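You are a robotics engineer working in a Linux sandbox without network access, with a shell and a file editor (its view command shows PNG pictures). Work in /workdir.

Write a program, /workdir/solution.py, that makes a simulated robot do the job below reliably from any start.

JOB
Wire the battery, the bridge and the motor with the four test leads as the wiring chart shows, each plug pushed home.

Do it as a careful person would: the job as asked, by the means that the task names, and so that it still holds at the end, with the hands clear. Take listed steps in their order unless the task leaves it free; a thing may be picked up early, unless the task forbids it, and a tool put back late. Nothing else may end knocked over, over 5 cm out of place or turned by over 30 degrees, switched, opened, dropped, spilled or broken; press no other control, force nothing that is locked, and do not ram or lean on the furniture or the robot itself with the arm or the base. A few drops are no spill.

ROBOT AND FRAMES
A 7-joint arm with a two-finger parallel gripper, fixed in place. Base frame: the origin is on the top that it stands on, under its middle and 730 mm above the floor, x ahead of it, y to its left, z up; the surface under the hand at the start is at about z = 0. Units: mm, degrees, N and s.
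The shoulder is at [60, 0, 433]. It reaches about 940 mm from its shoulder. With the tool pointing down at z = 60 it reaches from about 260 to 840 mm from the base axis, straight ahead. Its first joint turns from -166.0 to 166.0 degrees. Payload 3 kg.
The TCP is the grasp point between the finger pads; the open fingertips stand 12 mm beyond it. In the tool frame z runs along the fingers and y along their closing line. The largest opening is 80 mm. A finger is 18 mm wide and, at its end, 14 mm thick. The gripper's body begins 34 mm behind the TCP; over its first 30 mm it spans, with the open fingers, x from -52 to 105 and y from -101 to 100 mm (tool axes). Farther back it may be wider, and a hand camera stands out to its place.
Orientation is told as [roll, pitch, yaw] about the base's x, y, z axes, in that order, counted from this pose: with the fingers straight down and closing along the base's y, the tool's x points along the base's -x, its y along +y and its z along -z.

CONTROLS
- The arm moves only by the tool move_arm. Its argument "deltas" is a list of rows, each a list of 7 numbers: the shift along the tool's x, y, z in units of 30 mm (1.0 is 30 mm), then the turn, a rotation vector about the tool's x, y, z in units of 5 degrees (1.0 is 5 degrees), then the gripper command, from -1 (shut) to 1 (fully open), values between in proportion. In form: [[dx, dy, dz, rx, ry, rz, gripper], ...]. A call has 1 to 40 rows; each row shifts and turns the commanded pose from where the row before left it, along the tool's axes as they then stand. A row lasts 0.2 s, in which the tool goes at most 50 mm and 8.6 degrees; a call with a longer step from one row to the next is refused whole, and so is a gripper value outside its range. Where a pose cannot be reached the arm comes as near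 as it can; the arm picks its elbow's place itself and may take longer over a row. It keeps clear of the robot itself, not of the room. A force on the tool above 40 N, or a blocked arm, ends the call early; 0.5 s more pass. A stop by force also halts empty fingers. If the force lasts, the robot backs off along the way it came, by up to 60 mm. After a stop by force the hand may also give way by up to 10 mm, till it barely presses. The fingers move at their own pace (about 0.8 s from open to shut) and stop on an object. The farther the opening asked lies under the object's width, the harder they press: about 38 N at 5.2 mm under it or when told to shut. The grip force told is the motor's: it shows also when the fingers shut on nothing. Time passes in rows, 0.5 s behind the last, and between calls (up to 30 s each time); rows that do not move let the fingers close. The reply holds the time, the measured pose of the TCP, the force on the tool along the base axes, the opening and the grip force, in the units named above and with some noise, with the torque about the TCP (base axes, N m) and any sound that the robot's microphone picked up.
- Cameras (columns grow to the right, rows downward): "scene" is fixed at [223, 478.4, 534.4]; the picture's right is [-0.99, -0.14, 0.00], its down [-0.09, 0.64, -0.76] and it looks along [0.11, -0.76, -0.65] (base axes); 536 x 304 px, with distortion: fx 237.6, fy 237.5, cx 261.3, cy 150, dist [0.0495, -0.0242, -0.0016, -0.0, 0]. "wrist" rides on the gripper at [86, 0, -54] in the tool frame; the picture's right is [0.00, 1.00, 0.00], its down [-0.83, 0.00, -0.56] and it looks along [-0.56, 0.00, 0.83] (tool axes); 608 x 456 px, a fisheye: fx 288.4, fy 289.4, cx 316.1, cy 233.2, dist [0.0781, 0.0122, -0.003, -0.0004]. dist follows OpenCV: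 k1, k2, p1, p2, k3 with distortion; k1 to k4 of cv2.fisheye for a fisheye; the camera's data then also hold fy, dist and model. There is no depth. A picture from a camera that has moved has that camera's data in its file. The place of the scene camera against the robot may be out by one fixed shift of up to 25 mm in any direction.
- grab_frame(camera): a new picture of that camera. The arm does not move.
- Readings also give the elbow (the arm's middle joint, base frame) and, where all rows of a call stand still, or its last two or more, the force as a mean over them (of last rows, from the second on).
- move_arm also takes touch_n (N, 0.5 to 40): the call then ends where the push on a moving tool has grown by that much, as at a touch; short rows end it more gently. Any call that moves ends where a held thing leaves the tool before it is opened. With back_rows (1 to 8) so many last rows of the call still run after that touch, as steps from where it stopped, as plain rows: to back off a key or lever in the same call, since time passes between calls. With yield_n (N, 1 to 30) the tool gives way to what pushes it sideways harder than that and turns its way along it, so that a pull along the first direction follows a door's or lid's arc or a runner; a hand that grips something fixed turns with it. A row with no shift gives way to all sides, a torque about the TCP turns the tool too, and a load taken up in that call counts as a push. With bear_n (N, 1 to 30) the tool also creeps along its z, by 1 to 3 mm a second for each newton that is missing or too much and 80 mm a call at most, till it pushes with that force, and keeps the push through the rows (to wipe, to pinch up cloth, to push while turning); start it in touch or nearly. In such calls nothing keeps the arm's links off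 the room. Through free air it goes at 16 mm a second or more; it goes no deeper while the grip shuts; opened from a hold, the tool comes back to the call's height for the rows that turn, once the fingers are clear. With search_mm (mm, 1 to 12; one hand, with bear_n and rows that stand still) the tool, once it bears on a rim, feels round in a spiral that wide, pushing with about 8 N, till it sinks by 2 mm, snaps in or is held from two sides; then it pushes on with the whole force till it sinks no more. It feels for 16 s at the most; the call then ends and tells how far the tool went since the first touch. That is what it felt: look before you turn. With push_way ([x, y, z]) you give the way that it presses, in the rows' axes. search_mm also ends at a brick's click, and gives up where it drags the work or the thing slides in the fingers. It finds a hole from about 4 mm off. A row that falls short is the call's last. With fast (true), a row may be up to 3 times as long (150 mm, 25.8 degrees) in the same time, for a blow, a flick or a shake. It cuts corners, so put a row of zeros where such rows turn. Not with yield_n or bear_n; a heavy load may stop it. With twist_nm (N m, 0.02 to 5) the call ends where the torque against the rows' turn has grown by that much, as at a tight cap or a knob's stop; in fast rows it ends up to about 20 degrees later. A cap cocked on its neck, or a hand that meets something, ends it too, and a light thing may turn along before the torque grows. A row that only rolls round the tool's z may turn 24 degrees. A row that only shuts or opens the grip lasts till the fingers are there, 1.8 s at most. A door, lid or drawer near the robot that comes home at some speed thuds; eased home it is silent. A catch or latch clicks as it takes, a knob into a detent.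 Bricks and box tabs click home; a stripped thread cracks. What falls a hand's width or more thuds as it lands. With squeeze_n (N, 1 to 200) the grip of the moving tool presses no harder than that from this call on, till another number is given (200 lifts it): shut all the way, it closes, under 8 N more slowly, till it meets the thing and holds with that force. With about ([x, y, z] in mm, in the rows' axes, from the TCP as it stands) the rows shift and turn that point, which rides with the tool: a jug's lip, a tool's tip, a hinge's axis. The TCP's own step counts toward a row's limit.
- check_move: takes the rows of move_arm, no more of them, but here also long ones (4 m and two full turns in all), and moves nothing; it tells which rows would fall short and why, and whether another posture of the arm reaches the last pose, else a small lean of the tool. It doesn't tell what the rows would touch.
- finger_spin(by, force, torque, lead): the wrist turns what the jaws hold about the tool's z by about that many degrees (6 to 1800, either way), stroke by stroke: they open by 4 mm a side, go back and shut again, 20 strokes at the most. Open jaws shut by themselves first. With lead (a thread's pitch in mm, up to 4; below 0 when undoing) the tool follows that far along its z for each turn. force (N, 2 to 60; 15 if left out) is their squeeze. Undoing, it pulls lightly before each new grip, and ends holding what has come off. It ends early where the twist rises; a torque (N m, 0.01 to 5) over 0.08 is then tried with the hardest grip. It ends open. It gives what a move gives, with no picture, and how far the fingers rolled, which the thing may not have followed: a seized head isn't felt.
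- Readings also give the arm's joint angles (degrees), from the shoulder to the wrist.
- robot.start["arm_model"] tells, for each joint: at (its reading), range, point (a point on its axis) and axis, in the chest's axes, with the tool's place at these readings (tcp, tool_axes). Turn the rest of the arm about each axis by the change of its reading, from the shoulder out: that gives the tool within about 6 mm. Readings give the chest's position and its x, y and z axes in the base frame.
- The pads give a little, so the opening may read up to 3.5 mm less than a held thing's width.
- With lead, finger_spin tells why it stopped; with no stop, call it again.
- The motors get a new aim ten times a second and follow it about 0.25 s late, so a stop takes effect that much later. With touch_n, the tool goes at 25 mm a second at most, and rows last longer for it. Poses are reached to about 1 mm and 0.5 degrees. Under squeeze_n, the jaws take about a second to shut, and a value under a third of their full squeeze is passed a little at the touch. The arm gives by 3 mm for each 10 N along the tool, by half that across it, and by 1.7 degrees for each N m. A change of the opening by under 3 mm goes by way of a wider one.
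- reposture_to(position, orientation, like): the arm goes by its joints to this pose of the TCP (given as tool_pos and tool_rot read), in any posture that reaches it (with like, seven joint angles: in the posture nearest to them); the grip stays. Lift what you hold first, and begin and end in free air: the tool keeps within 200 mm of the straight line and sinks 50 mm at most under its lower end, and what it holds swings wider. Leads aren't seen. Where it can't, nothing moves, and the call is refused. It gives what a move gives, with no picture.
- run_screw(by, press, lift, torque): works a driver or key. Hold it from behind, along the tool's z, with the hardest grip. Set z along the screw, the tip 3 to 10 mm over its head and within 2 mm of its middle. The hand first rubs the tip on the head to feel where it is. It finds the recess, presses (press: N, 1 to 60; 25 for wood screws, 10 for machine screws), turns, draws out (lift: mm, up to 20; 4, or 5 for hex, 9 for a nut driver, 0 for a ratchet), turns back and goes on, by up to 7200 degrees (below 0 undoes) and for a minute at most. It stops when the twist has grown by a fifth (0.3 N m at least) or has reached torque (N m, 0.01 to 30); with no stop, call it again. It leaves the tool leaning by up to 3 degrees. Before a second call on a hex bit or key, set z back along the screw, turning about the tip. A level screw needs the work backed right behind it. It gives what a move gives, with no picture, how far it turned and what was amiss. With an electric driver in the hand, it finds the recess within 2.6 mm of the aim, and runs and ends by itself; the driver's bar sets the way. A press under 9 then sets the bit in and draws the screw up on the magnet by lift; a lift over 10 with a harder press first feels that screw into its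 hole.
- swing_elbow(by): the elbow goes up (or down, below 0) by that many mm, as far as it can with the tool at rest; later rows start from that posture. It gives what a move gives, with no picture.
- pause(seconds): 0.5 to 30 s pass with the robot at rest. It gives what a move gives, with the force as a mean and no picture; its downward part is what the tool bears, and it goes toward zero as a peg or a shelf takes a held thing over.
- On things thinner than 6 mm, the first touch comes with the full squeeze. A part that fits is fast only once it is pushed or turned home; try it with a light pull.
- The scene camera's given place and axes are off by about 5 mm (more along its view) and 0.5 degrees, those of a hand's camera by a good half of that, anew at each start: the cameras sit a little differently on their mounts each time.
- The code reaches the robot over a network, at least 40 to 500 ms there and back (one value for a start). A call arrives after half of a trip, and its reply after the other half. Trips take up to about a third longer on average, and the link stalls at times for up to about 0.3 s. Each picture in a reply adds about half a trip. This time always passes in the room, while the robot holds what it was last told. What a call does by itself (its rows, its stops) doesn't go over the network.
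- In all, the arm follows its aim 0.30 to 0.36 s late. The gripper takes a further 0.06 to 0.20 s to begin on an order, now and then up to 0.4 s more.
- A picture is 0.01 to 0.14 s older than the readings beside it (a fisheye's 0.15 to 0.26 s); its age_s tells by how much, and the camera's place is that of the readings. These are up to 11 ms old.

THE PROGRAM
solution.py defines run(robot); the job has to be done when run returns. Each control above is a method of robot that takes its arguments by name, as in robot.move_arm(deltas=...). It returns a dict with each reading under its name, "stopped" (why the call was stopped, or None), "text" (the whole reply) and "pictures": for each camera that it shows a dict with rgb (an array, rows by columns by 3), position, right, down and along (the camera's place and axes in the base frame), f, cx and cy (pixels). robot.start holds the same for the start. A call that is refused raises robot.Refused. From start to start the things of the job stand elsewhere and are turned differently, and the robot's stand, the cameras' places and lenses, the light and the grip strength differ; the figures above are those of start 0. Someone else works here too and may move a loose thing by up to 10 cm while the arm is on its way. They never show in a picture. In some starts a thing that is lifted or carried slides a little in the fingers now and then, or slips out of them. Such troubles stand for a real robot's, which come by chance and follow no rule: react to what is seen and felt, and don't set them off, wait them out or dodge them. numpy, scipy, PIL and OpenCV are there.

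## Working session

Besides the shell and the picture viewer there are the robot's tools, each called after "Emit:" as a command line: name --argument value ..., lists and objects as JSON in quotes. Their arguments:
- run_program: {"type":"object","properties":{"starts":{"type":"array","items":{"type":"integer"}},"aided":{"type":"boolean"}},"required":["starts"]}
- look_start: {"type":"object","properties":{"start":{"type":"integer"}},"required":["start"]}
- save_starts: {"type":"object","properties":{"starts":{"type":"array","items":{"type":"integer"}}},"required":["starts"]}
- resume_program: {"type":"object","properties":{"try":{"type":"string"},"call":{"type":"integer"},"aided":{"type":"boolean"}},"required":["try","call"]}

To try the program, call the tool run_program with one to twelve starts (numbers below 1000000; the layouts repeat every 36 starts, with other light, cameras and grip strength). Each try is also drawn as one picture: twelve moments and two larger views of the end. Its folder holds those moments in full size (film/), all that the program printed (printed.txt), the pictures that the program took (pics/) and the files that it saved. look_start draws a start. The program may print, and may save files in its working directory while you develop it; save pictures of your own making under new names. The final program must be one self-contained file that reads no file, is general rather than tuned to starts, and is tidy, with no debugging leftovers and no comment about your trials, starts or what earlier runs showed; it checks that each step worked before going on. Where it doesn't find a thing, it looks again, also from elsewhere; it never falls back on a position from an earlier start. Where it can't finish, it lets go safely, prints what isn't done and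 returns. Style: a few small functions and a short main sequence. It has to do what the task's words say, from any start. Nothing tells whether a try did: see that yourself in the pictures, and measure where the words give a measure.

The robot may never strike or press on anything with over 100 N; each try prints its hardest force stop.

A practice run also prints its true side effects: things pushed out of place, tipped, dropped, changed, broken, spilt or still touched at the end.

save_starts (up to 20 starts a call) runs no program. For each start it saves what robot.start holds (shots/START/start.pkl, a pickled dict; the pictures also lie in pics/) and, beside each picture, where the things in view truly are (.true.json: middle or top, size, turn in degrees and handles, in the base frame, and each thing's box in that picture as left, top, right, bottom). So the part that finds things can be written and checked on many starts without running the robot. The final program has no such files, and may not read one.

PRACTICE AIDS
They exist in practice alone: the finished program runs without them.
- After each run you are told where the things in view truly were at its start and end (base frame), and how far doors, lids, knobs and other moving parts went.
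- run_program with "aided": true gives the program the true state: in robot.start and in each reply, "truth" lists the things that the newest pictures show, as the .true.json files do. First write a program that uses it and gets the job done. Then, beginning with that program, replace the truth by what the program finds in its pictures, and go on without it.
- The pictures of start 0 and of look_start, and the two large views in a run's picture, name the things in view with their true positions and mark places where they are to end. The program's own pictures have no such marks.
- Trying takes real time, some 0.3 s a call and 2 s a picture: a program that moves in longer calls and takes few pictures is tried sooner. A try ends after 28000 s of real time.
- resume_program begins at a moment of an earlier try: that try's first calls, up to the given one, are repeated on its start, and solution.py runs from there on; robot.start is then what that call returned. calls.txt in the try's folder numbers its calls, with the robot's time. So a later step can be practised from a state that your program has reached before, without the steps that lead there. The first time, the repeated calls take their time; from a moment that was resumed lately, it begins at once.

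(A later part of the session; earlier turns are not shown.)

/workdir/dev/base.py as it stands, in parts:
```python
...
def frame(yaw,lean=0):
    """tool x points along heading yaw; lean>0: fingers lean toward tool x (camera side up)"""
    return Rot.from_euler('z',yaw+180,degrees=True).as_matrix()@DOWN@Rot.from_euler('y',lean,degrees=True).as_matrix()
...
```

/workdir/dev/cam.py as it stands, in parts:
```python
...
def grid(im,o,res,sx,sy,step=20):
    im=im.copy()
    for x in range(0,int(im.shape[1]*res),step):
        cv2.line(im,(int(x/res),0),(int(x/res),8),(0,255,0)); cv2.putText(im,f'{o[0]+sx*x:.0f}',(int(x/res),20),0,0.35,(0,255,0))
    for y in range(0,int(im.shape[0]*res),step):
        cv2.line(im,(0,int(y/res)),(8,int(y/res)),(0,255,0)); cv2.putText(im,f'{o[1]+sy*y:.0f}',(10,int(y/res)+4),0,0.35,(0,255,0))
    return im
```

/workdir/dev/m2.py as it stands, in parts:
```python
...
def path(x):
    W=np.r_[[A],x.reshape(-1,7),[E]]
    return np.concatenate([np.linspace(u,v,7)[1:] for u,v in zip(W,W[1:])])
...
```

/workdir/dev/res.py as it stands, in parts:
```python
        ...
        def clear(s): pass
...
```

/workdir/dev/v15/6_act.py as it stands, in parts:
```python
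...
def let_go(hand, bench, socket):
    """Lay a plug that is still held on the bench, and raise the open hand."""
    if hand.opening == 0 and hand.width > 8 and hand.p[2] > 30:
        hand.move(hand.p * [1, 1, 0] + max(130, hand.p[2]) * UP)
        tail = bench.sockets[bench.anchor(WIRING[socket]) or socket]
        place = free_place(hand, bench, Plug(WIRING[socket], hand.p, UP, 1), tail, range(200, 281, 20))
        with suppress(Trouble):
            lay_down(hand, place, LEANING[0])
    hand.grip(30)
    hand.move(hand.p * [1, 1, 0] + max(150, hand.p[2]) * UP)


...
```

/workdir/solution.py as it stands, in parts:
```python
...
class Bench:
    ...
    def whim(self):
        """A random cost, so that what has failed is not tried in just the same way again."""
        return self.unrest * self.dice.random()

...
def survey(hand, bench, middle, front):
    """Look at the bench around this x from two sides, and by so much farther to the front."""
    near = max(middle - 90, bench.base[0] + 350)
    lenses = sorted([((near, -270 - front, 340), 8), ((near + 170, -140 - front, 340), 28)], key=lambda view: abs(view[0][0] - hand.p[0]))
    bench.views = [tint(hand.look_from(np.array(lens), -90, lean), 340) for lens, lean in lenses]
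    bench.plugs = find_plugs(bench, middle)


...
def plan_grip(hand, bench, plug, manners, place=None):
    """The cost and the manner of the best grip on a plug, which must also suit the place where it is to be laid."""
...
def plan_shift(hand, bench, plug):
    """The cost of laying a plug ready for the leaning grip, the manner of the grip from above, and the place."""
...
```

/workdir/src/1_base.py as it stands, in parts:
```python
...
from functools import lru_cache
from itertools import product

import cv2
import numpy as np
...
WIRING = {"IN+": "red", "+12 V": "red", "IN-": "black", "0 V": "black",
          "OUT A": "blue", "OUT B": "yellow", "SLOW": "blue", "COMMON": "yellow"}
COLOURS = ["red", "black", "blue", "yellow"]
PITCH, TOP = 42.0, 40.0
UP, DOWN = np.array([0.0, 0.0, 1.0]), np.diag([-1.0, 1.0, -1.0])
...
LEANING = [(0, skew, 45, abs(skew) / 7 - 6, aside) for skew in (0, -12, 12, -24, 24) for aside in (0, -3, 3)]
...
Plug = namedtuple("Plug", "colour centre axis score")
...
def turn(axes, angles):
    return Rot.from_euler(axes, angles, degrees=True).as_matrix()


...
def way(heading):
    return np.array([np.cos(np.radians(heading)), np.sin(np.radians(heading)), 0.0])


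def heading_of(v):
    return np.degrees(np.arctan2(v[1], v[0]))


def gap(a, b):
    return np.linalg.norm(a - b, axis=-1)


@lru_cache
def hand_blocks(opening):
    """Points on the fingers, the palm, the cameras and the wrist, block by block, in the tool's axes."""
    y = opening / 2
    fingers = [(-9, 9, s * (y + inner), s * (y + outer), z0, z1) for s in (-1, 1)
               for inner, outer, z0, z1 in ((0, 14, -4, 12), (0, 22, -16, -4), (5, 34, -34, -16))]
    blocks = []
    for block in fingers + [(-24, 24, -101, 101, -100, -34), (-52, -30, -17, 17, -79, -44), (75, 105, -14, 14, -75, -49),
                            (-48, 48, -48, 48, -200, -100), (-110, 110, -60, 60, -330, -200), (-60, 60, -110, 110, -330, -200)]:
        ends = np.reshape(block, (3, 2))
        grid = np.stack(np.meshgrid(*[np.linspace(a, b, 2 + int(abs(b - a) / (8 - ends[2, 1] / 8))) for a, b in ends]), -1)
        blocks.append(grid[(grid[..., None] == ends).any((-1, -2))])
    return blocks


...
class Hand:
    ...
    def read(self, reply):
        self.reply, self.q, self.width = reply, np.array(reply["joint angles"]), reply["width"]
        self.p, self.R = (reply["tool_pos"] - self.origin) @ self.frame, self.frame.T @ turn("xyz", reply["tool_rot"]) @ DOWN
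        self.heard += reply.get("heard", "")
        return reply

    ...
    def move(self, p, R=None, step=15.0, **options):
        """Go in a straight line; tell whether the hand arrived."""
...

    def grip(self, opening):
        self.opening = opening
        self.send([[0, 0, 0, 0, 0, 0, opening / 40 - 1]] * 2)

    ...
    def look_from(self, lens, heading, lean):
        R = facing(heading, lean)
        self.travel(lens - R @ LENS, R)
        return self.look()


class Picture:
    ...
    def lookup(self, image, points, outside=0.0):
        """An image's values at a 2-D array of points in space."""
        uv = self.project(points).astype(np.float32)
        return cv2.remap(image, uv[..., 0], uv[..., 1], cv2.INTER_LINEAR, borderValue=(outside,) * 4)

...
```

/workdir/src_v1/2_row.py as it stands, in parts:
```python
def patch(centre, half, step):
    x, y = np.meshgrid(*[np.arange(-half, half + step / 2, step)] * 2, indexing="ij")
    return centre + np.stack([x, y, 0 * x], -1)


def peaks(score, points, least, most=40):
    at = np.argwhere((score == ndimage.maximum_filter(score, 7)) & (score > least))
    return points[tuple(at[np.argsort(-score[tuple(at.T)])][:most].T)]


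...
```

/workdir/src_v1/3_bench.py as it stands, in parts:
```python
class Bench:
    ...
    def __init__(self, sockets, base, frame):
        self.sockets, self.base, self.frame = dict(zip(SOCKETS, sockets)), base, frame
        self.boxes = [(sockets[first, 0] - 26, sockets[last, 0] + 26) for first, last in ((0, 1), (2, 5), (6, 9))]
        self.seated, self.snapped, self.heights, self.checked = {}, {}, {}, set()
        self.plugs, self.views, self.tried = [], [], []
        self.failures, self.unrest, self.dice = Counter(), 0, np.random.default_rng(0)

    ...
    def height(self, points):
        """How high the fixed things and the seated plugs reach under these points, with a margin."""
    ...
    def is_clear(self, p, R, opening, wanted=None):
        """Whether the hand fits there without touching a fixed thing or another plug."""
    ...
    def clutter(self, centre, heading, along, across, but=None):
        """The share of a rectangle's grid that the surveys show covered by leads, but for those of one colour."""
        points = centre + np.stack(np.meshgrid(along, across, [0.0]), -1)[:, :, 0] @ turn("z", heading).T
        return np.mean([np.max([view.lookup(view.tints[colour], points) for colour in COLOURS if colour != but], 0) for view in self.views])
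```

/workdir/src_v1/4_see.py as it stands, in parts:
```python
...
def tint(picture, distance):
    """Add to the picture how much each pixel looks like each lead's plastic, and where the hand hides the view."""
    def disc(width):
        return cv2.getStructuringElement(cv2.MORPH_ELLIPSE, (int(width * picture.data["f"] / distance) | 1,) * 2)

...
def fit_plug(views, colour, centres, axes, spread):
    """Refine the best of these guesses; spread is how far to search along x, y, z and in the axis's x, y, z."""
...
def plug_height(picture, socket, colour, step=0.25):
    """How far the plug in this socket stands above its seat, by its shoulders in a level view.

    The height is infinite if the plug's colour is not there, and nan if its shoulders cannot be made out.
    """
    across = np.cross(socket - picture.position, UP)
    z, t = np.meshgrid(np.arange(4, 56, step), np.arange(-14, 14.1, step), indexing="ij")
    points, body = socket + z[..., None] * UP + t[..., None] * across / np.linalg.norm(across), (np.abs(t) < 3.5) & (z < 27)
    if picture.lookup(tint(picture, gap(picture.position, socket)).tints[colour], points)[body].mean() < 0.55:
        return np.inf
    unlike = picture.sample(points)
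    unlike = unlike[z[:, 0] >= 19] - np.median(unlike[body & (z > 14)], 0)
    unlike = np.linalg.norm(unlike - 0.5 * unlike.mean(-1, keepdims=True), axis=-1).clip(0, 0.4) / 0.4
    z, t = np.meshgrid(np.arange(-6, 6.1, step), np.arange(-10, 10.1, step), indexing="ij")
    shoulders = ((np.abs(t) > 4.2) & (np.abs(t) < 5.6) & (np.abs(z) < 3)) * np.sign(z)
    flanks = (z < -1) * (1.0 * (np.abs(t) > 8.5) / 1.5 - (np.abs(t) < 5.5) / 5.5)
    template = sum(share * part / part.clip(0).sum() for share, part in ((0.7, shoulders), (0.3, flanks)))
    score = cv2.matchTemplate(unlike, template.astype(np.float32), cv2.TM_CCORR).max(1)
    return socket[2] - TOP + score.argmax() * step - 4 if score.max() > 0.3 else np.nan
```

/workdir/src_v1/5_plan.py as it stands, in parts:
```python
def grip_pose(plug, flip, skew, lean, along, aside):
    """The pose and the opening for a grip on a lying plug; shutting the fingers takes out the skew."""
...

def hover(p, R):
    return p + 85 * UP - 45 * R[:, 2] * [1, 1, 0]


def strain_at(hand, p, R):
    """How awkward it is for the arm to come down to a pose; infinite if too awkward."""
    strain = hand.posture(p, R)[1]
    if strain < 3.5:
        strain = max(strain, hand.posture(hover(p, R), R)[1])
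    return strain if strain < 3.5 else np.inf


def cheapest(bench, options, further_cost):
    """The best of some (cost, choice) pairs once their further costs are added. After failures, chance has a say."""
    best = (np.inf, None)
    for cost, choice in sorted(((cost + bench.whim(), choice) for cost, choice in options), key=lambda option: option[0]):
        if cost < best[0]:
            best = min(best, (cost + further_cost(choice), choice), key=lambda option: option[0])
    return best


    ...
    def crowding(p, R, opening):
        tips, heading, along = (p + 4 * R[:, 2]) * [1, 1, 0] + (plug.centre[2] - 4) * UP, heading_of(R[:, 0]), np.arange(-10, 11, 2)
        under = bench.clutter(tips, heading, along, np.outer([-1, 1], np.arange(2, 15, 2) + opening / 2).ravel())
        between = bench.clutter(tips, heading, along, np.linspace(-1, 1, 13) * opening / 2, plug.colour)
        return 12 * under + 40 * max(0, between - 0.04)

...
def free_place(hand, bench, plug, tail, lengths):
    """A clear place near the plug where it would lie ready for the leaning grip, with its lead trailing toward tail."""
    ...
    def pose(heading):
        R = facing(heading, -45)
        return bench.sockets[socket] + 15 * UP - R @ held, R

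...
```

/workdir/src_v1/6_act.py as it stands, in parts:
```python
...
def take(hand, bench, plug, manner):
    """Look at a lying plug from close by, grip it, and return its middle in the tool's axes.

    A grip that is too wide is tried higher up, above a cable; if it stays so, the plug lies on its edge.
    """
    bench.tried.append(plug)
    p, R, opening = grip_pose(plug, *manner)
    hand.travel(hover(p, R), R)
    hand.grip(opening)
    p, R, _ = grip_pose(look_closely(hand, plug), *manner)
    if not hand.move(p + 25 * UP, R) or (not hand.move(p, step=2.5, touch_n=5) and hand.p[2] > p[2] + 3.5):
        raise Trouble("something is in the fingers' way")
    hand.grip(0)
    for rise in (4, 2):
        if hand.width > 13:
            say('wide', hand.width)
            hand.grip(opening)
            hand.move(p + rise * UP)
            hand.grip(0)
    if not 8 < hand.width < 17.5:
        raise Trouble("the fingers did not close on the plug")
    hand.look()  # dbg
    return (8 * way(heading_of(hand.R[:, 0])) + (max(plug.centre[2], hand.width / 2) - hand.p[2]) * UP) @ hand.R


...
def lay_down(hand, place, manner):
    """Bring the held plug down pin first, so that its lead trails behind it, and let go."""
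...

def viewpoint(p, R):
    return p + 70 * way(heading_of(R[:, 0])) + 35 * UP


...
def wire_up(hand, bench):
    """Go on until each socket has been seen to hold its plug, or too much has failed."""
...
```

```bash
cd /workdir; awk 'length>125 {print FILENAME":"FNR": "$0}' src/[0-9]_*.py | grep -v "say(" | grep -v "# dbg"; echo; grep -n "\[1, 1, 0\] +" src/[0-9]_*.py | grep -v "say(" | cut -c1-200; cat src/6_act.py | grep -n "say(\|# dbg" | cut -c1-160
```

```text
src/1_base.py:75:                             (-48, 48, -48, 48, -200, -100), (-110, 110, -60, 60, -330, -200), (-60, 60, -110, 110, -330, -200)]:
src/1_base.py:233:         self.axes = Rot.from_rotvec(mount[3:], degrees=True).as_matrix() @ np.array([data["right"], data["down"], data["along"]])
src/2_row.py:39:         v = ndimage.map_coordinates(dark, ((red + np.outer([0.5, 1, 1.5], along * PITCH) - points[0, 0])[:, :2] / step).T, order=1)
src/2_row.py:45:     return np.array([first + along * PITCH * k for first, n in ((battery, 2), (bridge, 4), (motor - 1.5 * PITCH * along, 4)) for k in range(n)])
src/2_row.py:80:         return np.r_[np.concatenate([(fitted[n, k] - uv) / 0.3 for n, k, uv in seen]), x[:3] / 4, x[3:6] / 0.4, (gaps - PITCH) / 0.2, (x[26:] - TOP) / 5]
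src/2_row.py:96:     score, motor, heading = max([(0, None, None)] + [find_motor(Picture(data)) for data in pictures], key=lambda found: found[0])
src/3_bench.py:50:         return np.mean([np.max([view.lookup(view.tints[colour], points) for colour in COLOURS if colour != but], 0) for view in self.views])
src/4_see.py:24:     black = np.maximum(black, 0.8 * cv2.morphologyEx(black.clip(0, 1), cv2.MORPH_CLOSE, disc(11)) * (dark / 0.1).clip(0.5, 1))
src/4_see.py:35:     inside = np.maximum(np.minimum(6.5 - np.abs(t), 15.5 - np.abs(s)), np.where(s < 0, np.where(s > -25, 3.3, 2) - np.abs(t), -9))
src/4_see.py:37:     return np.array([s ** 0, s, s * s, t, s * t]), np.where(weight > 0, weight / weight.clip(0).sum(), -weight / weight.clip(None, 0).sum())
src/4_see.py:53:         shown, hidden = (cv2.remap(image, u, v, cv2.INTER_LINEAR, borderValue=edge) for image, edge in ((view.tints[colour], 0), (view.hidden, 1)))
src/4_see.py:73:     ways = np.array([way(heading) + rise * UP for heading in range(0, 360, 15) for rise in (0, -0.6, 0.6)] + [-UP + [0.1, 0, 0]])
src/4_see.py:75:     plug = max(plug, fit_plug(views, colour, plug.centre[None], -plug.axis[None], [2, 2, 1, 0.1, 0.1, 0.1]), key=lambda fit: fit.score)
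src/4_see.py:76:     flat = fit_plug(views, colour, plug.centre[None] * [1, 1, 0] + 6 * UP, plug.axis[None] * [1, 1, 0], [1.5, 1.5, 0, 0.07, 0.07, 0])
src/4_see.py:89:     free = (gap(grid[0], bench.base) > 190) & (np.minimum(*hidden) < 0.5) & ((np.maximum(*hidden) < 0.5) | (grid[..., 2] < 10))
src/4_see.py:93:         thick = ndimage.gaussian_filter(np.minimum(tints[0][..., k] + hidden[0], tints[1][..., k] + hidden[1]), (0, 2, 2)) * weight
src/4_see.py:108:     lenses = sorted([((near, -270 - front, 340), 8), ((near + 170, -140 - front, 340), 28)], key=lambda view: abs(view[0][0] - hand.p[0]))
src/4_see.py:117:     seen = fit_plug([tint(picture, gap(picture.position, plug.centre))], plug.colour, centres, np.tile(plug.axis, (len(centres), 1)), [1, 1, 0, 0.08, 0.08, 0])
src/5_plan.py:36:         tips, heading, along = (p + 4 * R[:, 2]) * [1, 1, 0] + (plug.centre[2] - 4) * UP, heading_of(R[:, 0]), np.arange(-10, 11, 2)
src/5_plan.py:43:         return np.mean([strain_at(hand, p, R) for p, R, _ in grips]) if all(bench.is_clear(*grip, plug) for grip in grips) else np.inf
src/5_plan.py:45:     doubt = 4 * (1 - plug.score) + 2.5 * sum(other.colour == plug.colour and gap(other.centre, plug.centre) < 10 for other in bench.tried)
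src/5_plan.py:46:     costs = [doubt + crowding(*grip_pose(plug, *manner)) + np.abs(manner) @ [0, 1 / 15, 1 / 25, 1 / 20, 1 / 6] for manner in manners]
src/5_plan.py:60:             clutter = sum(bench.clutter(centre, heading, np.arange(-size - 8, size, 3), np.arange(-size, size, 3), plug.colour) for size in (38, 62))
src/5_plan.py:61:             options.append((100 * clutter + gap(centre, plug.centre) / 100 + max(0, 210 + centre[1]) / 30, Plug(plug.colour, centre, way(heading), 1)))
src/5_plan.py:68:     tail, lengths = (bench.sockets[anchor], range(200, 281, 20)) if anchor else (plug.centre - 130 * plug.axis, range(130, 271, 20))
src/5_plan.py:108:     return pose(cheapest(bench, [(abs(heading - liked) / 20, heading) for heading in range(-130, -39, 10)], further_cost)[1] or -90)
src/6_act.py:86:     The lead is then taut, and with the hand turned it passes beside the fingers, not under the plug. Return the hand's pose for home.
src/6_act.py:113:     """Feel for the box's top and skim the pin around the socket, to brush leads aside. Return p at the height that was felt."""
src/6_act.py:237:     survey(hand, bench, (170 if colour in ("red", "black") else 330) + 60 * (bench.whim() - bench.whim()), 50 if anchor and bench.failures[socket] % 2 == 0 else 0)
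src/6_act.py:239:     plugs = [plug for plug in bench.plugs if plug.colour == colour and plug.score > (0.55, 0.65, 0.8)[bench.failures[socket] % 3]]
src/6_act.py:242:     cost, manner, plug, *_ = min([nothing] + [(*plan_grip(hand, bench, plug, LEANING), plug) for plug in flat], key=lambda plan: plan[0])
src/6_act.py:246:     cost, manner, place, plug = min([nothing] + [(*plan_shift(hand, bench, plug), plug) for plug in plugs], key=lambda plan: plan[0])
src/6_act.py:264:             lay_down(hand, free_place(hand, bench, Plug(WIRING[socket], hand.p, UP, 1), tail, range(200, 281, 20)), LEANING[0])

src/2_row.py:98:    hand.move(hand.p * [1, 1, 0] + 380 * UP, step=25)
src/4_see.py:76:    flat = fit_plug(views, colour, plug.centre[None] * [1, 1, 0] + 6 * UP, plug.axis[None] * [1, 1, 0], [1.5, 1.5, 0, 0.07, 0.07, 0])
src/5_plan.py:8:    p = plug.centre + along * plug.axis + aside * way(heading + 90) - 3 * R[:, 2] * [1, 1, 0] + (tips - 4.3) * UP
src/5_plan.py:36:        tips, heading, along = (p + 4 * R[:, 2]) * [1, 1, 0] + (plug.centre[2] - 4) * UP, heading_of(R[:, 0]), np.arange(-10, 11, 2)
src/5_plan.py:58:        centre = tail * [1, 1, 0] + length * way(heading) + 6 * UP
src/6_act.py:34:    hand.move(hand.aim[0] * [1, 1, 0] + height * UP, step=20)
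src/6_act.py:136:        hand.move(hand.aim[0] * [1, 1, 0] + (p[2] - 5.5) * UP, step=1.2, touch_n=20)
src/6_act.py:261:        hand.move(hand.p * [1, 1, 0] + max(130, hand.p[2]) * UP)
src/6_act.py:266:            hand.move(hand.p * [1, 1, 0] + 16 * UP, step=4, touch_n=4)
src/6_act.py:268:    hand.move(hand.p * [1, 1, 0] + max(150, hand.p[2]) * UP)
src/6_act.py:299:    hand.move(hand.p * [1, 1, 0] + max(220, hand.p[2]) * UP)
23:            say('wide', hand.width)
29:    hand.look()  # dbg
59:    hand.look()  # dbg
64:    say('pinch', hand.p.round(1), hand.width)
66:    say('pinch', hand.p.round(1), hand.width)
90:    say('lay out', round(heading_of(line)), round(heading_of(R[:, 0])))
116:    hand.look()  # dbg
121:    say('brush', round(felt[2], 1))
130:    if tilt == 0 and aside == 0: hand.look()  # dbg
134:    first = hand.p[2] - p[2]  # dbg
137:    say('push', tilt, back, aside, round(first, 1), round(hand.p[2] - p[2], 1), hand.heard)
155:        say('harder', round(hand.p[2] - p[2], 1), hand.heard)
224:    say('height', socket, np.round(heights, 1), round(usual, 1))
230:        say('TROUBLE high')
238:    say('plugs', *[f"{t.colour[:3]}{np.round(t.centre).astype(int)}{heading_of(t.axis):.0f}/{t.score:.2f}" for t in bench.plugs])
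244:        say('pick', plug.centre.round(), round(heading_of(plug.axis)), manner[1], manner[4], round(cost, 1))
248:        say('shift', np.round(plug.centre), round(heading_of(plug.axis)), '->', place.centre.round(), round(heading_of(place.axis)), manner, round(cost, 1))
254:    say('rescue')
278:        if hand.reply["clock"] > 1250: return  # dbg
281:        if socket not in bench.seated or socket in bench.heights: say('==', socket)  # dbg
285:            import sys; say('TROUBLE', sys.exc_info()[1])  # dbg
301:    hand.look_from(np.array([260, -160, 380]), -90, 10)  # dbg
```

```bash
cd /workdir; cat > dev/tidy.py <<'EOF'
import sys
def edit(path, pairs):
    s = open(path).read()
    for a, b in pairs:
        if s.count(a) != 1:
            print('PROBLEM', path, s.count(a), a[:80]); continue
        s = s.replace(a, b)
    open(path, 'w').write(s)

edit('src/1_base.py', [
('from itertools import product\n', 'from itertools import product\nfrom operator import itemgetter\n'),
('''def gap(a, b):
    return np.linalg.norm(a - b, axis=-1)
''', '''def gap(a, b):
    return np.linalg.norm(a - b, axis=-1)


def at_height(p, z):
    return p * [1, 1, 0] + z * UP
'''),
('''    blocks = []
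    for block in fingers + [(-24, 24, -101, 101, -100, -34), (-52, -30, -17, 17, -79, -44), (75, 105, -14, 14, -75, -49),
                            (-48, 48, -48, 48, -200, -100), (-110, 110, -60, 60, -330, -200), (-60, 60, -110, 110, -330, -200)]:
''', '''    body = [(-24, 24, -101, 101, -100, -34), (-52, -30, -17, 17, -79, -44), (75, 105, -14, 14, -75, -49),
            (-48, 48, -48, 48, -200, -100), (-110, 110, -60, 60, -330, -200), (-60, 60, -110, 110, -330, -200)]
    blocks = []
    for block in fingers + body:
'''),
('''        self.axes = Rot.from_rotvec(mount[3:], degrees=True).as_matrix() @ np.array([data["right"], data["down"], data["along"]])
''', '''        self.axes = Rot.from_rotvec(mount[3:], degrees=True).as_matrix() @ [data["right"], data["down"], data["along"]]
'''),
('''        self.p, self.R = (reply["tool_pos"] - self.origin) @ self.frame, self.frame.T @ turn("xyz", reply["tool_rot"]) @ DOWN
''', '''        self.p = (reply["tool_pos"] - self.origin) @ self.frame
        self.R = self.frame.T @ turn("xyz", reply["tool_rot"]) @ DOWN
'''),
('''    def grip(self, opening):
''', '''    def rise(self, height):
        self.move(at_height(self.p, max(height, self.p[2])))

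    def grip(self, opening):
'''),
])

edit('src/2_row.py', [
('def patch(centre, half, step):\n', 'def patch(centre, half, step):\n    """A level, square grid of points."""\n'),
('def peaks(score, points, least, most=40):\n', 'def peaks(score, points, least, most=40):\n    """The points of a grid at which the score has its peaks, the highest first."""\n'),
('''        v = ndimage.map_coordinates(dark, ((red + np.outer([0.5, 1, 1.5], along * PITCH) - points[0, 0])[:, :2] / step).T, order=1)
''', '''        beside = red + np.outer([0.5, 1, 1.5], along * PITCH)
        v = ndimage.map_coordinates(dark, ((beside - points[0, 0])[:, :2] / step).T, order=1)
'''),
('''    return np.array([first + along * PITCH * k for first, n in ((battery, 2), (bridge, 4), (motor - 1.5 * PITCH * along, 4)) for k in range(n)])
''', '''    boxes = (battery, 2), (bridge, 4), (motor - 1.5 * PITCH * along, 4)
    return np.array([first + along * PITCH * k for first, n in boxes for k in range(n)])
'''),
('''        return np.r_[np.concatenate([(fitted[n, k] - uv) / 0.3 for n, k, uv in seen]), x[:3] / 4, x[3:6] / 0.4, (gaps - PITCH) / 0.2, (x[26:] - TOP) / 5]
''', '''        pixels = np.ravel([fitted[n, k] - uv for n, k, uv in seen])
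        return np.r_[pixels / 0.3, x[:3] / 4, x[3:6] / 0.4, (gaps - PITCH) / 0.2, (x[26:] - TOP) / 5]
'''),
('key=lambda found: found[0])', 'key=itemgetter(0))'),
('hand.move(hand.p * [1, 1, 0] + 380 * UP, step=25)', 'hand.move(at_height(hand.p, 380), step=25)'),
])

edit('src/3_bench.py', [
('''        return np.mean([np.max([view.lookup(view.tints[colour], points) for colour in COLOURS if colour != but], 0) for view in self.views])
''', '''        covered = [[view.lookup(view.tints[colour], points) for colour in COLOURS if colour != but] for view in self.views]
        return np.max(covered, 1).mean()
'''),
('self.plugs, self.views, self.tried =', 'self.plugs, self.views, self.gripped ='),
])

edit('src/4_see.py', [
('''    black = np.maximum(black, 0.8 * cv2.morphologyEx(black.clip(0, 1), cv2.MORPH_CLOSE, disc(11)) * (dark / 0.1).clip(0.5, 1))
''', '''    unglossed = cv2.morphologyEx(black.clip(0, 1), cv2.MORPH_CLOSE, disc(11))
    black = np.maximum(black, 0.8 * unglossed * (dark / 0.1).clip(0.5, 1))
'''),
('''    inside = np.maximum(np.minimum(6.5 - np.abs(t), 15.5 - np.abs(s)), np.where(s < 0, np.where(s > -25, 3.3, 2) - np.abs(t), -9))
''', '''    body = np.minimum(6.5 - np.abs(t), 15.5 - np.abs(s))
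    inside = np.maximum(body, np.where(s < 0, np.where(s > -25, 3.3, 2) - np.abs(t), -9))
'''),
('''    return np.array([s ** 0, s, s * s, t, s * t]), np.where(weight > 0, weight / weight.clip(0).sum(), -weight / weight.clip(None, 0).sum())
''', '''    weight = np.where(weight > 0, weight / weight.clip(0).sum(), -weight / weight.clip(None, 0).sum())
    return np.array([s ** 0, s, s * s, t, s * t]), weight
'''),
('''        shown, hidden = (cv2.remap(image, u, v, cv2.INTER_LINEAR, borderValue=edge) for image, edge in ((view.tints[colour], 0), (view.hidden, 1)))
''', '''        shown = cv2.remap(view.tints[colour], u, v, cv2.INTER_LINEAR, borderValue=0)
        hidden = cv2.remap(view.hidden, u, v, cv2.INTER_LINEAR, borderValue=1)
'''),
('''    ways = np.array([way(heading) + rise * UP for heading in range(0, 360, 15) for rise in (0, -0.6, 0.6)] + [-UP + [0.1, 0, 0]])
''', '''    ways = np.array([way(h) + rise * UP for h in range(0, 360, 15) for rise in (0, -0.6, 0.6)] + [-UP + [0.1, 0, 0]])
'''),
('''    plug = max(plug, fit_plug(views, colour, plug.centre[None], -plug.axis[None], [2, 2, 1, 0.1, 0.1, 0.1]), key=lambda fit: fit.score)
    flat = fit_plug(views, colour, plug.centre[None] * [1, 1, 0] + 6 * UP, plug.axis[None] * [1, 1, 0], [1.5, 1.5, 0, 0.07, 0.07, 0])
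''', '''    flipped = fit_plug(views, colour, plug.centre[None], -plug.axis[None], [2, 2, 1, 0.1, 0.1, 0.1])
    plug = flipped if flipped.score > plug.score else plug
    level = at_height(plug.centre[None], 6), at_height(plug.axis[None], 0)
    flat = fit_plug(views, colour, *level, [1.5, 1.5, 0, 0.07, 0.07, 0])
'''),
('''    free = (gap(grid[0], bench.base) > 190) & (np.minimum(*hidden) < 0.5) & ((np.maximum(*hidden) < 0.5) | (grid[..., 2] < 10))
    weight = free * (1 - 2 * doubt(grid))
''', '''    visible = (np.minimum(*hidden) < 0.5) & ((np.maximum(*hidden) < 0.5) | (grid[..., 2] < 10))
    weight = visible * (gap(grid[0], bench.base) > 190) * (1 - 2 * doubt(grid))
'''),
('''        thick = ndimage.gaussian_filter(np.minimum(tints[0][..., k] + hidden[0], tints[1][..., k] + hidden[1]), (0, 2, 2)) * weight
''', '''        agreed = np.minimum(tints[0][..., k] + hidden[0], tints[1][..., k] + hidden[1])
        thick = ndimage.gaussian_filter(agreed, (0, 2, 2)) * weight
'''),
('''    lenses = sorted([((near, -270 - front, 340), 8), ((near + 170, -140 - front, 340), 28)], key=lambda view: abs(view[0][0] - hand.p[0]))
    bench.views = [tint(hand.look_from(np.array(lens), -90, lean), 340) for lens, lean in lenses]
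''', '''    places = sorted([(near, -270, 8), (near + 170, -140, 28)], key=lambda place: abs(place[0] - hand.p[0]))
    bench.views = [tint(hand.look_from(np.array([x, y - front, 340]), -90, lean), 340) for x, y, lean in places]
'''),
('''    seen = fit_plug([tint(picture, gap(picture.position, plug.centre))], plug.colour, centres, np.tile(plug.axis, (len(centres), 1)), [1, 1, 0, 0.08, 0.08, 0])
''', '''    views = [tint(picture, gap(picture.position, plug.centre))]
    seen = fit_plug(views, plug.colour, centres, np.tile(plug.axis, (len(centres), 1)), [1, 1, 0, 0.08, 0.08, 0])
'''),
('''    points, body = socket + z[..., None] * UP + t[..., None] * across / np.linalg.norm(across), (np.abs(t) < 3.5) & (z < 27)
''', '''    points = socket + z[..., None] * UP + t[..., None] * across / np.linalg.norm(across)
    body = (np.abs(t) < 3.5) & (z < 27)
'''),
])

edit('src/5_plan.py', [
('def hover(p, R):\n', 'def hover(p, R):\n    """The place in free air from which the hand comes down to a pose."""\n'),
('for cost, choice in options), key=lambda option: option[0]):', 'for cost, choice in options), key=itemgetter(0)):'),
('choice), key=lambda option: option[0])', 'choice), key=itemgetter(0))'),
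('''        tips, heading, along = (p + 4 * R[:, 2]) * [1, 1, 0] + (plug.centre[2] - 4) * UP, heading_of(R[:, 0]), np.arange(-10, 11, 2)
''', '''        tips, heading, along = at_height(p + 4 * R[:, 2], plug.centre[2] - 4), heading_of(R[:, 0]), np.arange(-10, 11, 2)
'''),
('''        return np.mean([strain_at(hand, p, R) for p, R, _ in grips]) if all(bench.is_clear(*grip, plug) for grip in grips) else np.inf
''', '''        clear = all(bench.is_clear(*grip, plug) for grip in grips)
        return np.mean([strain_at(hand, p, R) for p, R, _ in grips]) if clear else np.inf
'''),
('''    doubt = 4 * (1 - plug.score) + 2.5 * sum(other.colour == plug.colour and gap(other.centre, plug.centre) < 10 for other in bench.tried)
    costs = [doubt + crowding(*grip_pose(plug, *manner)) + np.abs(manner) @ [0, 1 / 15, 1 / 25, 1 / 20, 1 / 6] for manner in manners]
''', '''    attempts = sum(other.colour == plug.colour and gap(other.centre, plug.centre) < 10 for other in bench.gripped)
    doubt, oddness = 4 * (1 - plug.score) + 2.5 * attempts, [0, 1 / 15, 1 / 25, 1 / 20, 1 / 6]
    costs = [doubt + crowding(*grip_pose(plug, *manner)) + np.abs(manner) @ oddness for manner in manners]
'''),
('centre = tail * [1, 1, 0] + length * way(heading) + 6 * UP', 'centre = at_height(tail + length * way(heading), 6)'),
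('''            clutter = sum(bench.clutter(centre, heading, np.arange(-size - 8, size, 3), np.arange(-size, size, 3), plug.colour) for size in (38, 62))
            options.append((100 * clutter + gap(centre, plug.centre) / 100 + max(0, 210 + centre[1]) / 30, Plug(plug.colour, centre, way(heading), 1)))
    return cheapest(bench, options, further_cost)[1] or Plug(plug.colour, np.array([250.0, -220.0, 6.0]), way(-90), 1)
''', '''            clutter = sum(bench.clutter(centre, heading, np.arange(-size - 8, size, 3), np.arange(-size, size, 3), plug.colour)
                          for size in (38, 62))
            cost = 100 * clutter + gap(centre, plug.centre) / 100 + max(0, 210 + centre[1]) / 30
            options.append((cost, Plug(plug.colour, centre, way(heading), 1)))
    before_bridge = at_height(bench.sockets["OUT A"] + 220 * way(-90), 6)
    return cheapest(bench, options, further_cost)[1] or Plug(plug.colour, before_bridge, way(-90), 1)
'''),
('''    tail, lengths = (bench.sockets[anchor], range(200, 281, 20)) if anchor else (plug.centre - 130 * plug.axis, range(130, 271, 20))
    place = free_place(hand, bench, plug, tail, lengths)
''', '''    if anchor:
        place = free_place(hand, bench, plug, bench.sockets[anchor], range(200, 281, 20))
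    else:
        place = free_place(hand, bench, plug, plug.centre - 130 * plug.axis, range(130, 271, 20))
'''),
('''    return pose(cheapest(bench, [(abs(heading - liked) / 20, heading) for heading in range(-130, -39, 10)], further_cost)[1] or -90)
''', '''    options = [(abs(heading - liked) / 20, heading) for heading in range(-130, -39, 10)]
    return pose(cheapest(bench, options, further_cost)[1] or -90)
'''),
])

edit('src/6_act.py', [
('bench.tried.append', 'bench.gripped.append'),
('hand.move(hand.aim[0] * [1, 1, 0] + height * UP, step=20)', 'hand.move(at_height(hand.aim[0], height), step=20)'),
('hand.move(hand.aim[0] * [1, 1, 0] + (p[2] - 5.5) * UP,', 'hand.move(at_height(hand.aim[0], p[2] - 5.5),'),
('hand.move(hand.p * [1, 1, 0] + max(130, hand.p[2]) * UP)', 'hand.rise(130)'),
('hand.move(hand.p * [1, 1, 0] + 16 * UP, step=4', 'hand.move(at_height(hand.p, 16), step=4'),
('hand.move(hand.p * [1, 1, 0] + max(150, hand.p[2]) * UP)', 'hand.rise(150)'),
('hand.move(hand.p * [1, 1, 0] + max(220, hand.p[2]) * UP)', 'hand.rise(220)'),
('''    The lead is then taut, and with the hand turned it passes beside the fingers, not under the plug. Return the hand's pose for home.
''', '''    The lead is then taut, and with the hand turned it passes beside the fingers, not under the plug.
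    Return the hand's pose for home.
'''),
('''    """Feel for the box's top and skim the pin around the socket, to brush leads aside. Return p at the height that was felt."""
''', '''    """Feel for the box's top and skim the pin around the socket, to brush leads aside. Return p at the felt height."""
'''),
('def viewpoint(p, R):\n', 'def viewpoint(p, R):\n    """The place, drawn back from a seated plug, from which the camera sees it level."""\n'),
('''            lay_down(hand, free_place(hand, bench, Plug(WIRING[socket], hand.p, UP, 1), tail, range(200, 281, 20)), LEANING[0])
''', '''            place = free_place(hand, bench, Plug(WIRING[socket], hand.p, UP, 1), tail, range(200, 281, 20))
            lay_down(hand, place, LEANING[0])
'''),
])
EOF
python dev/tidy.py; sed -n '/^def work_on/,$p' src/6_act.py
```

```text
def work_on(hand, bench, socket):
    """Look at the bench and take the next step for this socket: plug a plug in, lay one ready, or lay its lead out anew."""
    colour, anchor = WIRING[socket], bench.anchor(WIRING[socket])
    survey(hand, bench, (170 if colour in ("red", "black") else 330) + 60 * (bench.whim() - bench.whim()), 50 if anchor and bench.failures[socket] % 2 == 0 else 0)
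    say('plugs', *[f"{t.colour[:3]}{np.round(t.centre).astype(int)}{heading_of(t.axis):.0f}/{t.score:.2f}" for t in bench.plugs])
    plugs = [plug for plug in bench.plugs if plug.colour == colour and plug.score > (0.55, 0.65, 0.8)[bench.failures[socket] % 3]]
    nothing = (np.inf, None, None, None)
    flat = [plug for plug in plugs if plug.centre[2] < 8.5 and abs(plug.axis[2]) < 0.12]
    cost, manner, plug, *_ = min([nothing] + [(*plan_grip(hand, bench, plug, LEANING), plug) for plug in flat], key=lambda plan: plan[0])
    if cost < 8:
        say('pick', plug.centre.round(), round(heading_of(plug.axis)), manner[1], manner[4], round(cost, 1))
        return plug_in(hand, bench, socket, take(hand, bench, plug, manner))
    cost, manner, place, plug = min([nothing] + [(*plan_shift(hand, bench, plug), plug) for plug in plugs], key=lambda plan: plan[0])
    if cost < 14:
        say('shift', np.round(plug.centre), round(heading_of(plug.axis)), '->', place.centre.round(), round(heading_of(place.axis)), manner, round(cost, 1))
        take(hand, bench, plug, manner)
        lift(hand, 90)
        return lay_down(hand, place, manner)
    if not bench.failures[socket]:
        raise Trouble(f"no loose {colour} plug was found within reach")
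    say('rescue')
    return replug(hand, bench, anchor) if anchor else spread(hand, bench, socket)


def let_go(hand, bench, socket):
    """Lay a plug that is still held on the bench, and raise the open hand."""
    if hand.opening == 0 and hand.width > 1 and hand.p[2] > 30:
        hand.rise(130)
        tail = bench.sockets[bench.anchor(WIRING[socket]) or socket]
        try:
            place = free_place(hand, bench, Plug(WIRING[socket], hand.p, UP, 1), tail, range(200, 281, 20))
            lay_down(hand, place, LEANING[0])
        except Trouble:
            hand.move(at_height(hand.p, 16), step=4, touch_n=4)
    hand.grip(30)
    hand.rise(150)


def wire_up(hand, bench):
    """Go on until each socket has been seen to hold its plug, or too much has failed."""
    bench.checked.clear()
    for _ in range(70):
        todo = [name for name in WIRING if name not in bench.checked]
        if not todo or sum(bench.failures.values()) > 16:
            return
        if hand.reply["clock"] > 1250: return  # dbg
        socket = min(todo, key=lambda name: bench.failures[name] // 5)
        bench.unrest = min(bench.failures[socket], 2)
        if socket not in bench.seated or socket in bench.heights: say('==', socket)  # dbg
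        try:
            (inspect if socket in bench.seated else work_on)(hand, bench, socket)
        except (Trouble, hand.robot.Refused):
            import sys; say('TROUBLE', sys.exc_info()[1])  # dbg
            bench.note_failure(socket)
            let_go(hand, bench, socket)


def run(robot):
    hand = Hand(robot)
    bench = find_bench(hand)
    if bench is None:
        print("Not done: the sockets were not found, so no lead is plugged in.")
        return
    wire_up(hand, bench)
    if len(bench.checked) == len(WIRING):
        wire_up(hand, bench)
    hand.rise(220)
    hand.grip(80)
    hand.look_from(np.array([260, -160, 380]), -90, 10)  # dbg
    for socket, colour in WIRING.items():
        if socket not in bench.checked:
            print(f"Not done: no {colour} plug was seen to be home in {socket}.")
```

```bash
cd /workdir; cat > dev/tidy2.py <<'EOF'
exec(open('dev/tidy.py').read().split("edit('src/1_base.py'")[0])
edit('src/6_act.py', [
('''def work_on(hand, bench, socket):
    """Look at the bench and take the next step for this socket: plug a plug in, lay one ready, or lay its lead out anew."""
    colour, anchor = WIRING[socket], bench.anchor(WIRING[socket])
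    survey(hand, bench, (170 if colour in ("red", "black") else 330) + 60 * (bench.whim() - bench.whim()), 50 if anchor and bench.failures[socket] % 2 == 0 else 0)
''', '''def loose_plugs(hand, bench, socket):
    """Look for the plugs that suit a socket; after a failure from other places and more strictly."""
    colour, failures = WIRING[socket], bench.failures[socket]
    middle = (170 if colour in ("red", "black") else 330) + 60 * (bench.whim() - bench.whim())
    survey(hand, bench, middle, 50 if bench.anchor(colour) and failures % 2 == 0 else 0)
'''),
('''    plugs = [plug for plug in bench.plugs if plug.colour == colour and plug.score > (0.55, 0.65, 0.8)[bench.failures[socket] % 3]]
    nothing = (np.inf, None, None, None)
''', '''    return [plug for plug in bench.plugs if plug.colour == colour and plug.score > (0.55, 0.65, 0.8)[failures % 3]]


def work_on(hand, bench, socket):
    """Take the next step for this socket: plug a plug in, lay one ready, or lay its lead out anew."""
    plugs, anchor = loose_plugs(hand, bench, socket), bench.anchor(WIRING[socket])
'''),
('''    cost, manner, plug, *_ = min([nothing] + [(*plan_grip(hand, bench, plug, LEANING), plug) for plug in flat], key=lambda plan: plan[0])
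''', '''    grips = [(*plan_grip(hand, bench, plug, LEANING), plug) for plug in flat]
    cost, manner, plug = min(grips, key=itemgetter(0), default=(np.inf, None, None))
'''),
('''    cost, manner, place, plug = min([nothing] + [(*plan_shift(hand, bench, plug), plug) for plug in plugs], key=lambda plan: plan[0])
''', '''    shifts = [(*plan_shift(hand, bench, plug), plug) for plug in plugs]
    cost, manner, place, plug = min(shifts, key=itemgetter(0), default=(np.inf, None, None, None))
'''),
('f"no loose {colour} plug', 'f"no loose {WIRING[socket]} plug'),
('''    bench.checked.clear()
    for _ in range(70):''', '''    for _ in range(70):'''),
('''    if len(bench.checked) == len(WIRING):
        wire_up(hand, bench)
''', '''    if len(bench.checked) == len(WIRING):
        # A later lead may have pulled at an earlier plug, so all are inspected once more.
        bench.checked.clear()
        wire_up(hand, bench)
'''),
])
EOF
python dev/tidy2.py; python dev/final.py; awk 'length>125 {print FNR": "length}' solution.py; grep -n "tried\|lambda" solution.py; diff <(python - <<'EOF'
import ast
print('\n'.join(sorted(n.name for n in ast.walk(ast.parse(open('/workdir/solution.py').read())) if isinstance(n,ast.FunctionDef))))
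EOF
) <(python - <<'EOF'
import ast
print('\n'.join(sorted(n.name for n in ast.walk(ast.parse(open('/workdir/dev/final_v1.py').read())) if isinstance(n,ast.FunctionDef))))
EOF
); python -c "import sys; sys.path.insert(0,'/workdir'); import solution"; cat dev/ev2.py | head -50
```

```text
unused {'__init__', 'run', '_'}
undefined set()
1018 lines; longest 127 over 130: 0
670: 127
311:    (_, battery), (_, bridge) = sorted(pairs, key=lambda pair: pair[0])
424:        """A random cost, so that what has failed is not tried in just the same way again."""
561:        for plug in sorted(found, key=lambda fit: doubt(fit.centre) - fit.score):
572:    places = sorted([(near, -270, 8), (near + 170, -140, 28)], key=lambda place: abs(place[0] - hand.p[0]))
735:    A grip that is too wide is tried higher up, above a cable; if it stays so, the plug lies on its edge.
993:        socket = min(todo, key=lambda name: bench.failures[name] // 5)
6d5
< at_height
50d48
< loose_plugs
78d75
< rise
from tp import *
from multiprocessing import Pool
cv2.setNumThreads(1)
C=pickle.load(open('cases.pkl','rb'))
def case(k):
    run,mid,S,base,seated,V=C[k]; bench=Bench(S,base,turn("z",0)); bench.seated=dict.fromkeys(seated); bench.views=[]
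    for d,tool,mount,tcp,op,i,true in V:
        v=tint(Picture(d,tool,mount,tcp,op),340); v.i=i; v.true=[Plug(*t) for t in true]; bench.views.append(v)
    return run,bench,mid
def one(k):
    rows=[]; run,bench,mid=case(k)
    plugs=find_plugs(bench,mid); T=[]
    for v in bench.views:
        for t in v.true:
            if all(gap(t.centre,o.centre)>3 for o in T): T.append(t)
    used=set()
    for t in T:
        if t.score<20 and abs(t.centre[2]-54)<4: continue
        c=[p for p in plugs if p.colour==t.colour and gap(p.centre,t.centre)<9]
        if not c:
            if abs(t.centre[0]-mid)<200: rows.append(('miss',run,bench.views[1].i,t.colour,t.centre.round().tolist(),0,0,0))
            continue
        p=min(c,key=lambda p:gap(p.centre,t.centre)); used.add(id(p)); d=(heading_of(p.axis)-heading_of(t.axis)+180)%360-180
        e=p.centre-t.centre-(4*t.axis if abs(d)>90 else 0)
        if abs(t.centre[0]-mid)<200: rows.append(('hit',run,bench.views[1].i,t.colour,t.centre.round().tolist(),p.score,np.linalg.norm(e),abs((d+90)%180-90)))
    rows+=[('false',run,bench.views[1].i,p.colour,p.centre.round().tolist(),p.score,0,0) for p in plugs if id(p) not in used]
    return rows
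if __name__=='__main__':
    rows=sum(Pool(2).map(one,range(len(C)),1),[]); np.set_printoptions(precision=2)
    for c in COLOURS:
        h=np.array([r[5:] for r in rows if r[0]=='hit' and r[3]==c]); print(c,len(h),'score',np.percentile(h[:,0],[0,10,50]),'err',np.percentile(h[:,1],[50,90,100]),'ang',np.percentile(h[:,2],[50,90,100]))
    for kind in ('miss','false'):
        R=[r for r in rows if r[0]==kind]; print(kind,len(R),*[f"{r[1][9:]}/{r[2]}{r[3][:3]}{[int(a) for a in r[4]]}{round(float(r[5]),2) or ''}".replace(' ','') for r in R])
```

```bash
cd /workdir/dev; head -20 tp.py; timeout 500 python ev2.py | cut -c1-400
```

```text
from rd import *
import time
np.set_printoptions(suppress=True,linewidth=200,precision=1)
def surveys(run):
    P=shots(run)
    for a,b in zip(P,P[1:]):
        if 'sockets' in b.k:
            S=b.k['sockets']; bench=Bench(S,-b.k['origin']@b.k['frame'],b.k['frame']); bench.seated=dict.fromkeys(b.k["seated"])
            bench.views=[tint(a,340),tint(b,340)]
            yield bench,(a.position[0]+b.position[0])/2
def draw(v,plugs):
    im=bgr(v).copy()
    for p in plugs:
        u=v.project(np.array([p.centre,p.centre+p.axis*40])); cv2.line(im,tuple(u[0].round().astype(int).tolist()),tuple(u[1].round().astype(int).tolist()),(0,255,0),1); cv2.putText(im,f'{p.colour[:3]}{p.score:.2f}',tuple((u[0]+5).astype(int).tolist()),0,.35,(255,255,255))
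    return im
def tintim(v):
    t=v.tints; return (255*(t['red'][...,None]*[0,0,1]+t['blue'][...,None]*[1,.3,0]+t['yellow'][...,None]*[0,1,1]+t['black'][...,None]*[1,1,1]+v.hidden[...,None]*.3).clip(0,1)).astype(np.uint8)
def compare(bench,plugs,mid,quiet=False):
    T=[]
    for v in bench.views:
red 21 score [0.74 0.84 0.9 ] err [1.13 2.21 3.55] ang [ 0.63  1.54 68.37]
black 35 score [0.65 0.77 0.86] err [1.16 4.69 6.49] ang [ 0.49  3.6  89.67]
blue 42 score [0.85 0.87 0.89] err [0.87 1.96 2.18] ang [ 0.49  1.5  73.63]
yellow 55 score [0.59 0.67 0.89] err [1.24 1.83 3.73] ang [ 0.42 33.34 36.07]
miss 9 19/164yel[268,-122,6] 19/414red[24,14,58] 21/83bla[155,-93,6] 21/83blu[221,-215,6] 28/341yel[266,-121,6] 34/111bla[134,-103,10] 26/349yel[324,-196,6] 26/379yel[324,-196,6] 26/396yel[324,-196,6]
false 10 19/164yel[279,-127,6]0.63 19/291red[198,-376,75]0.6 19/414red[13,9,65]0.71 21/83bla[158,-95,15]0.83 21/83blu[230,-215,10]0.7 28/341yel[278,-121,6]0.72 34/111bla[133,-62,15]0.66 26/349yel[333,-372,58]0.63 26/379yel[332,-354,54]0.6 26/396yel[325,-378,78]0.6
```

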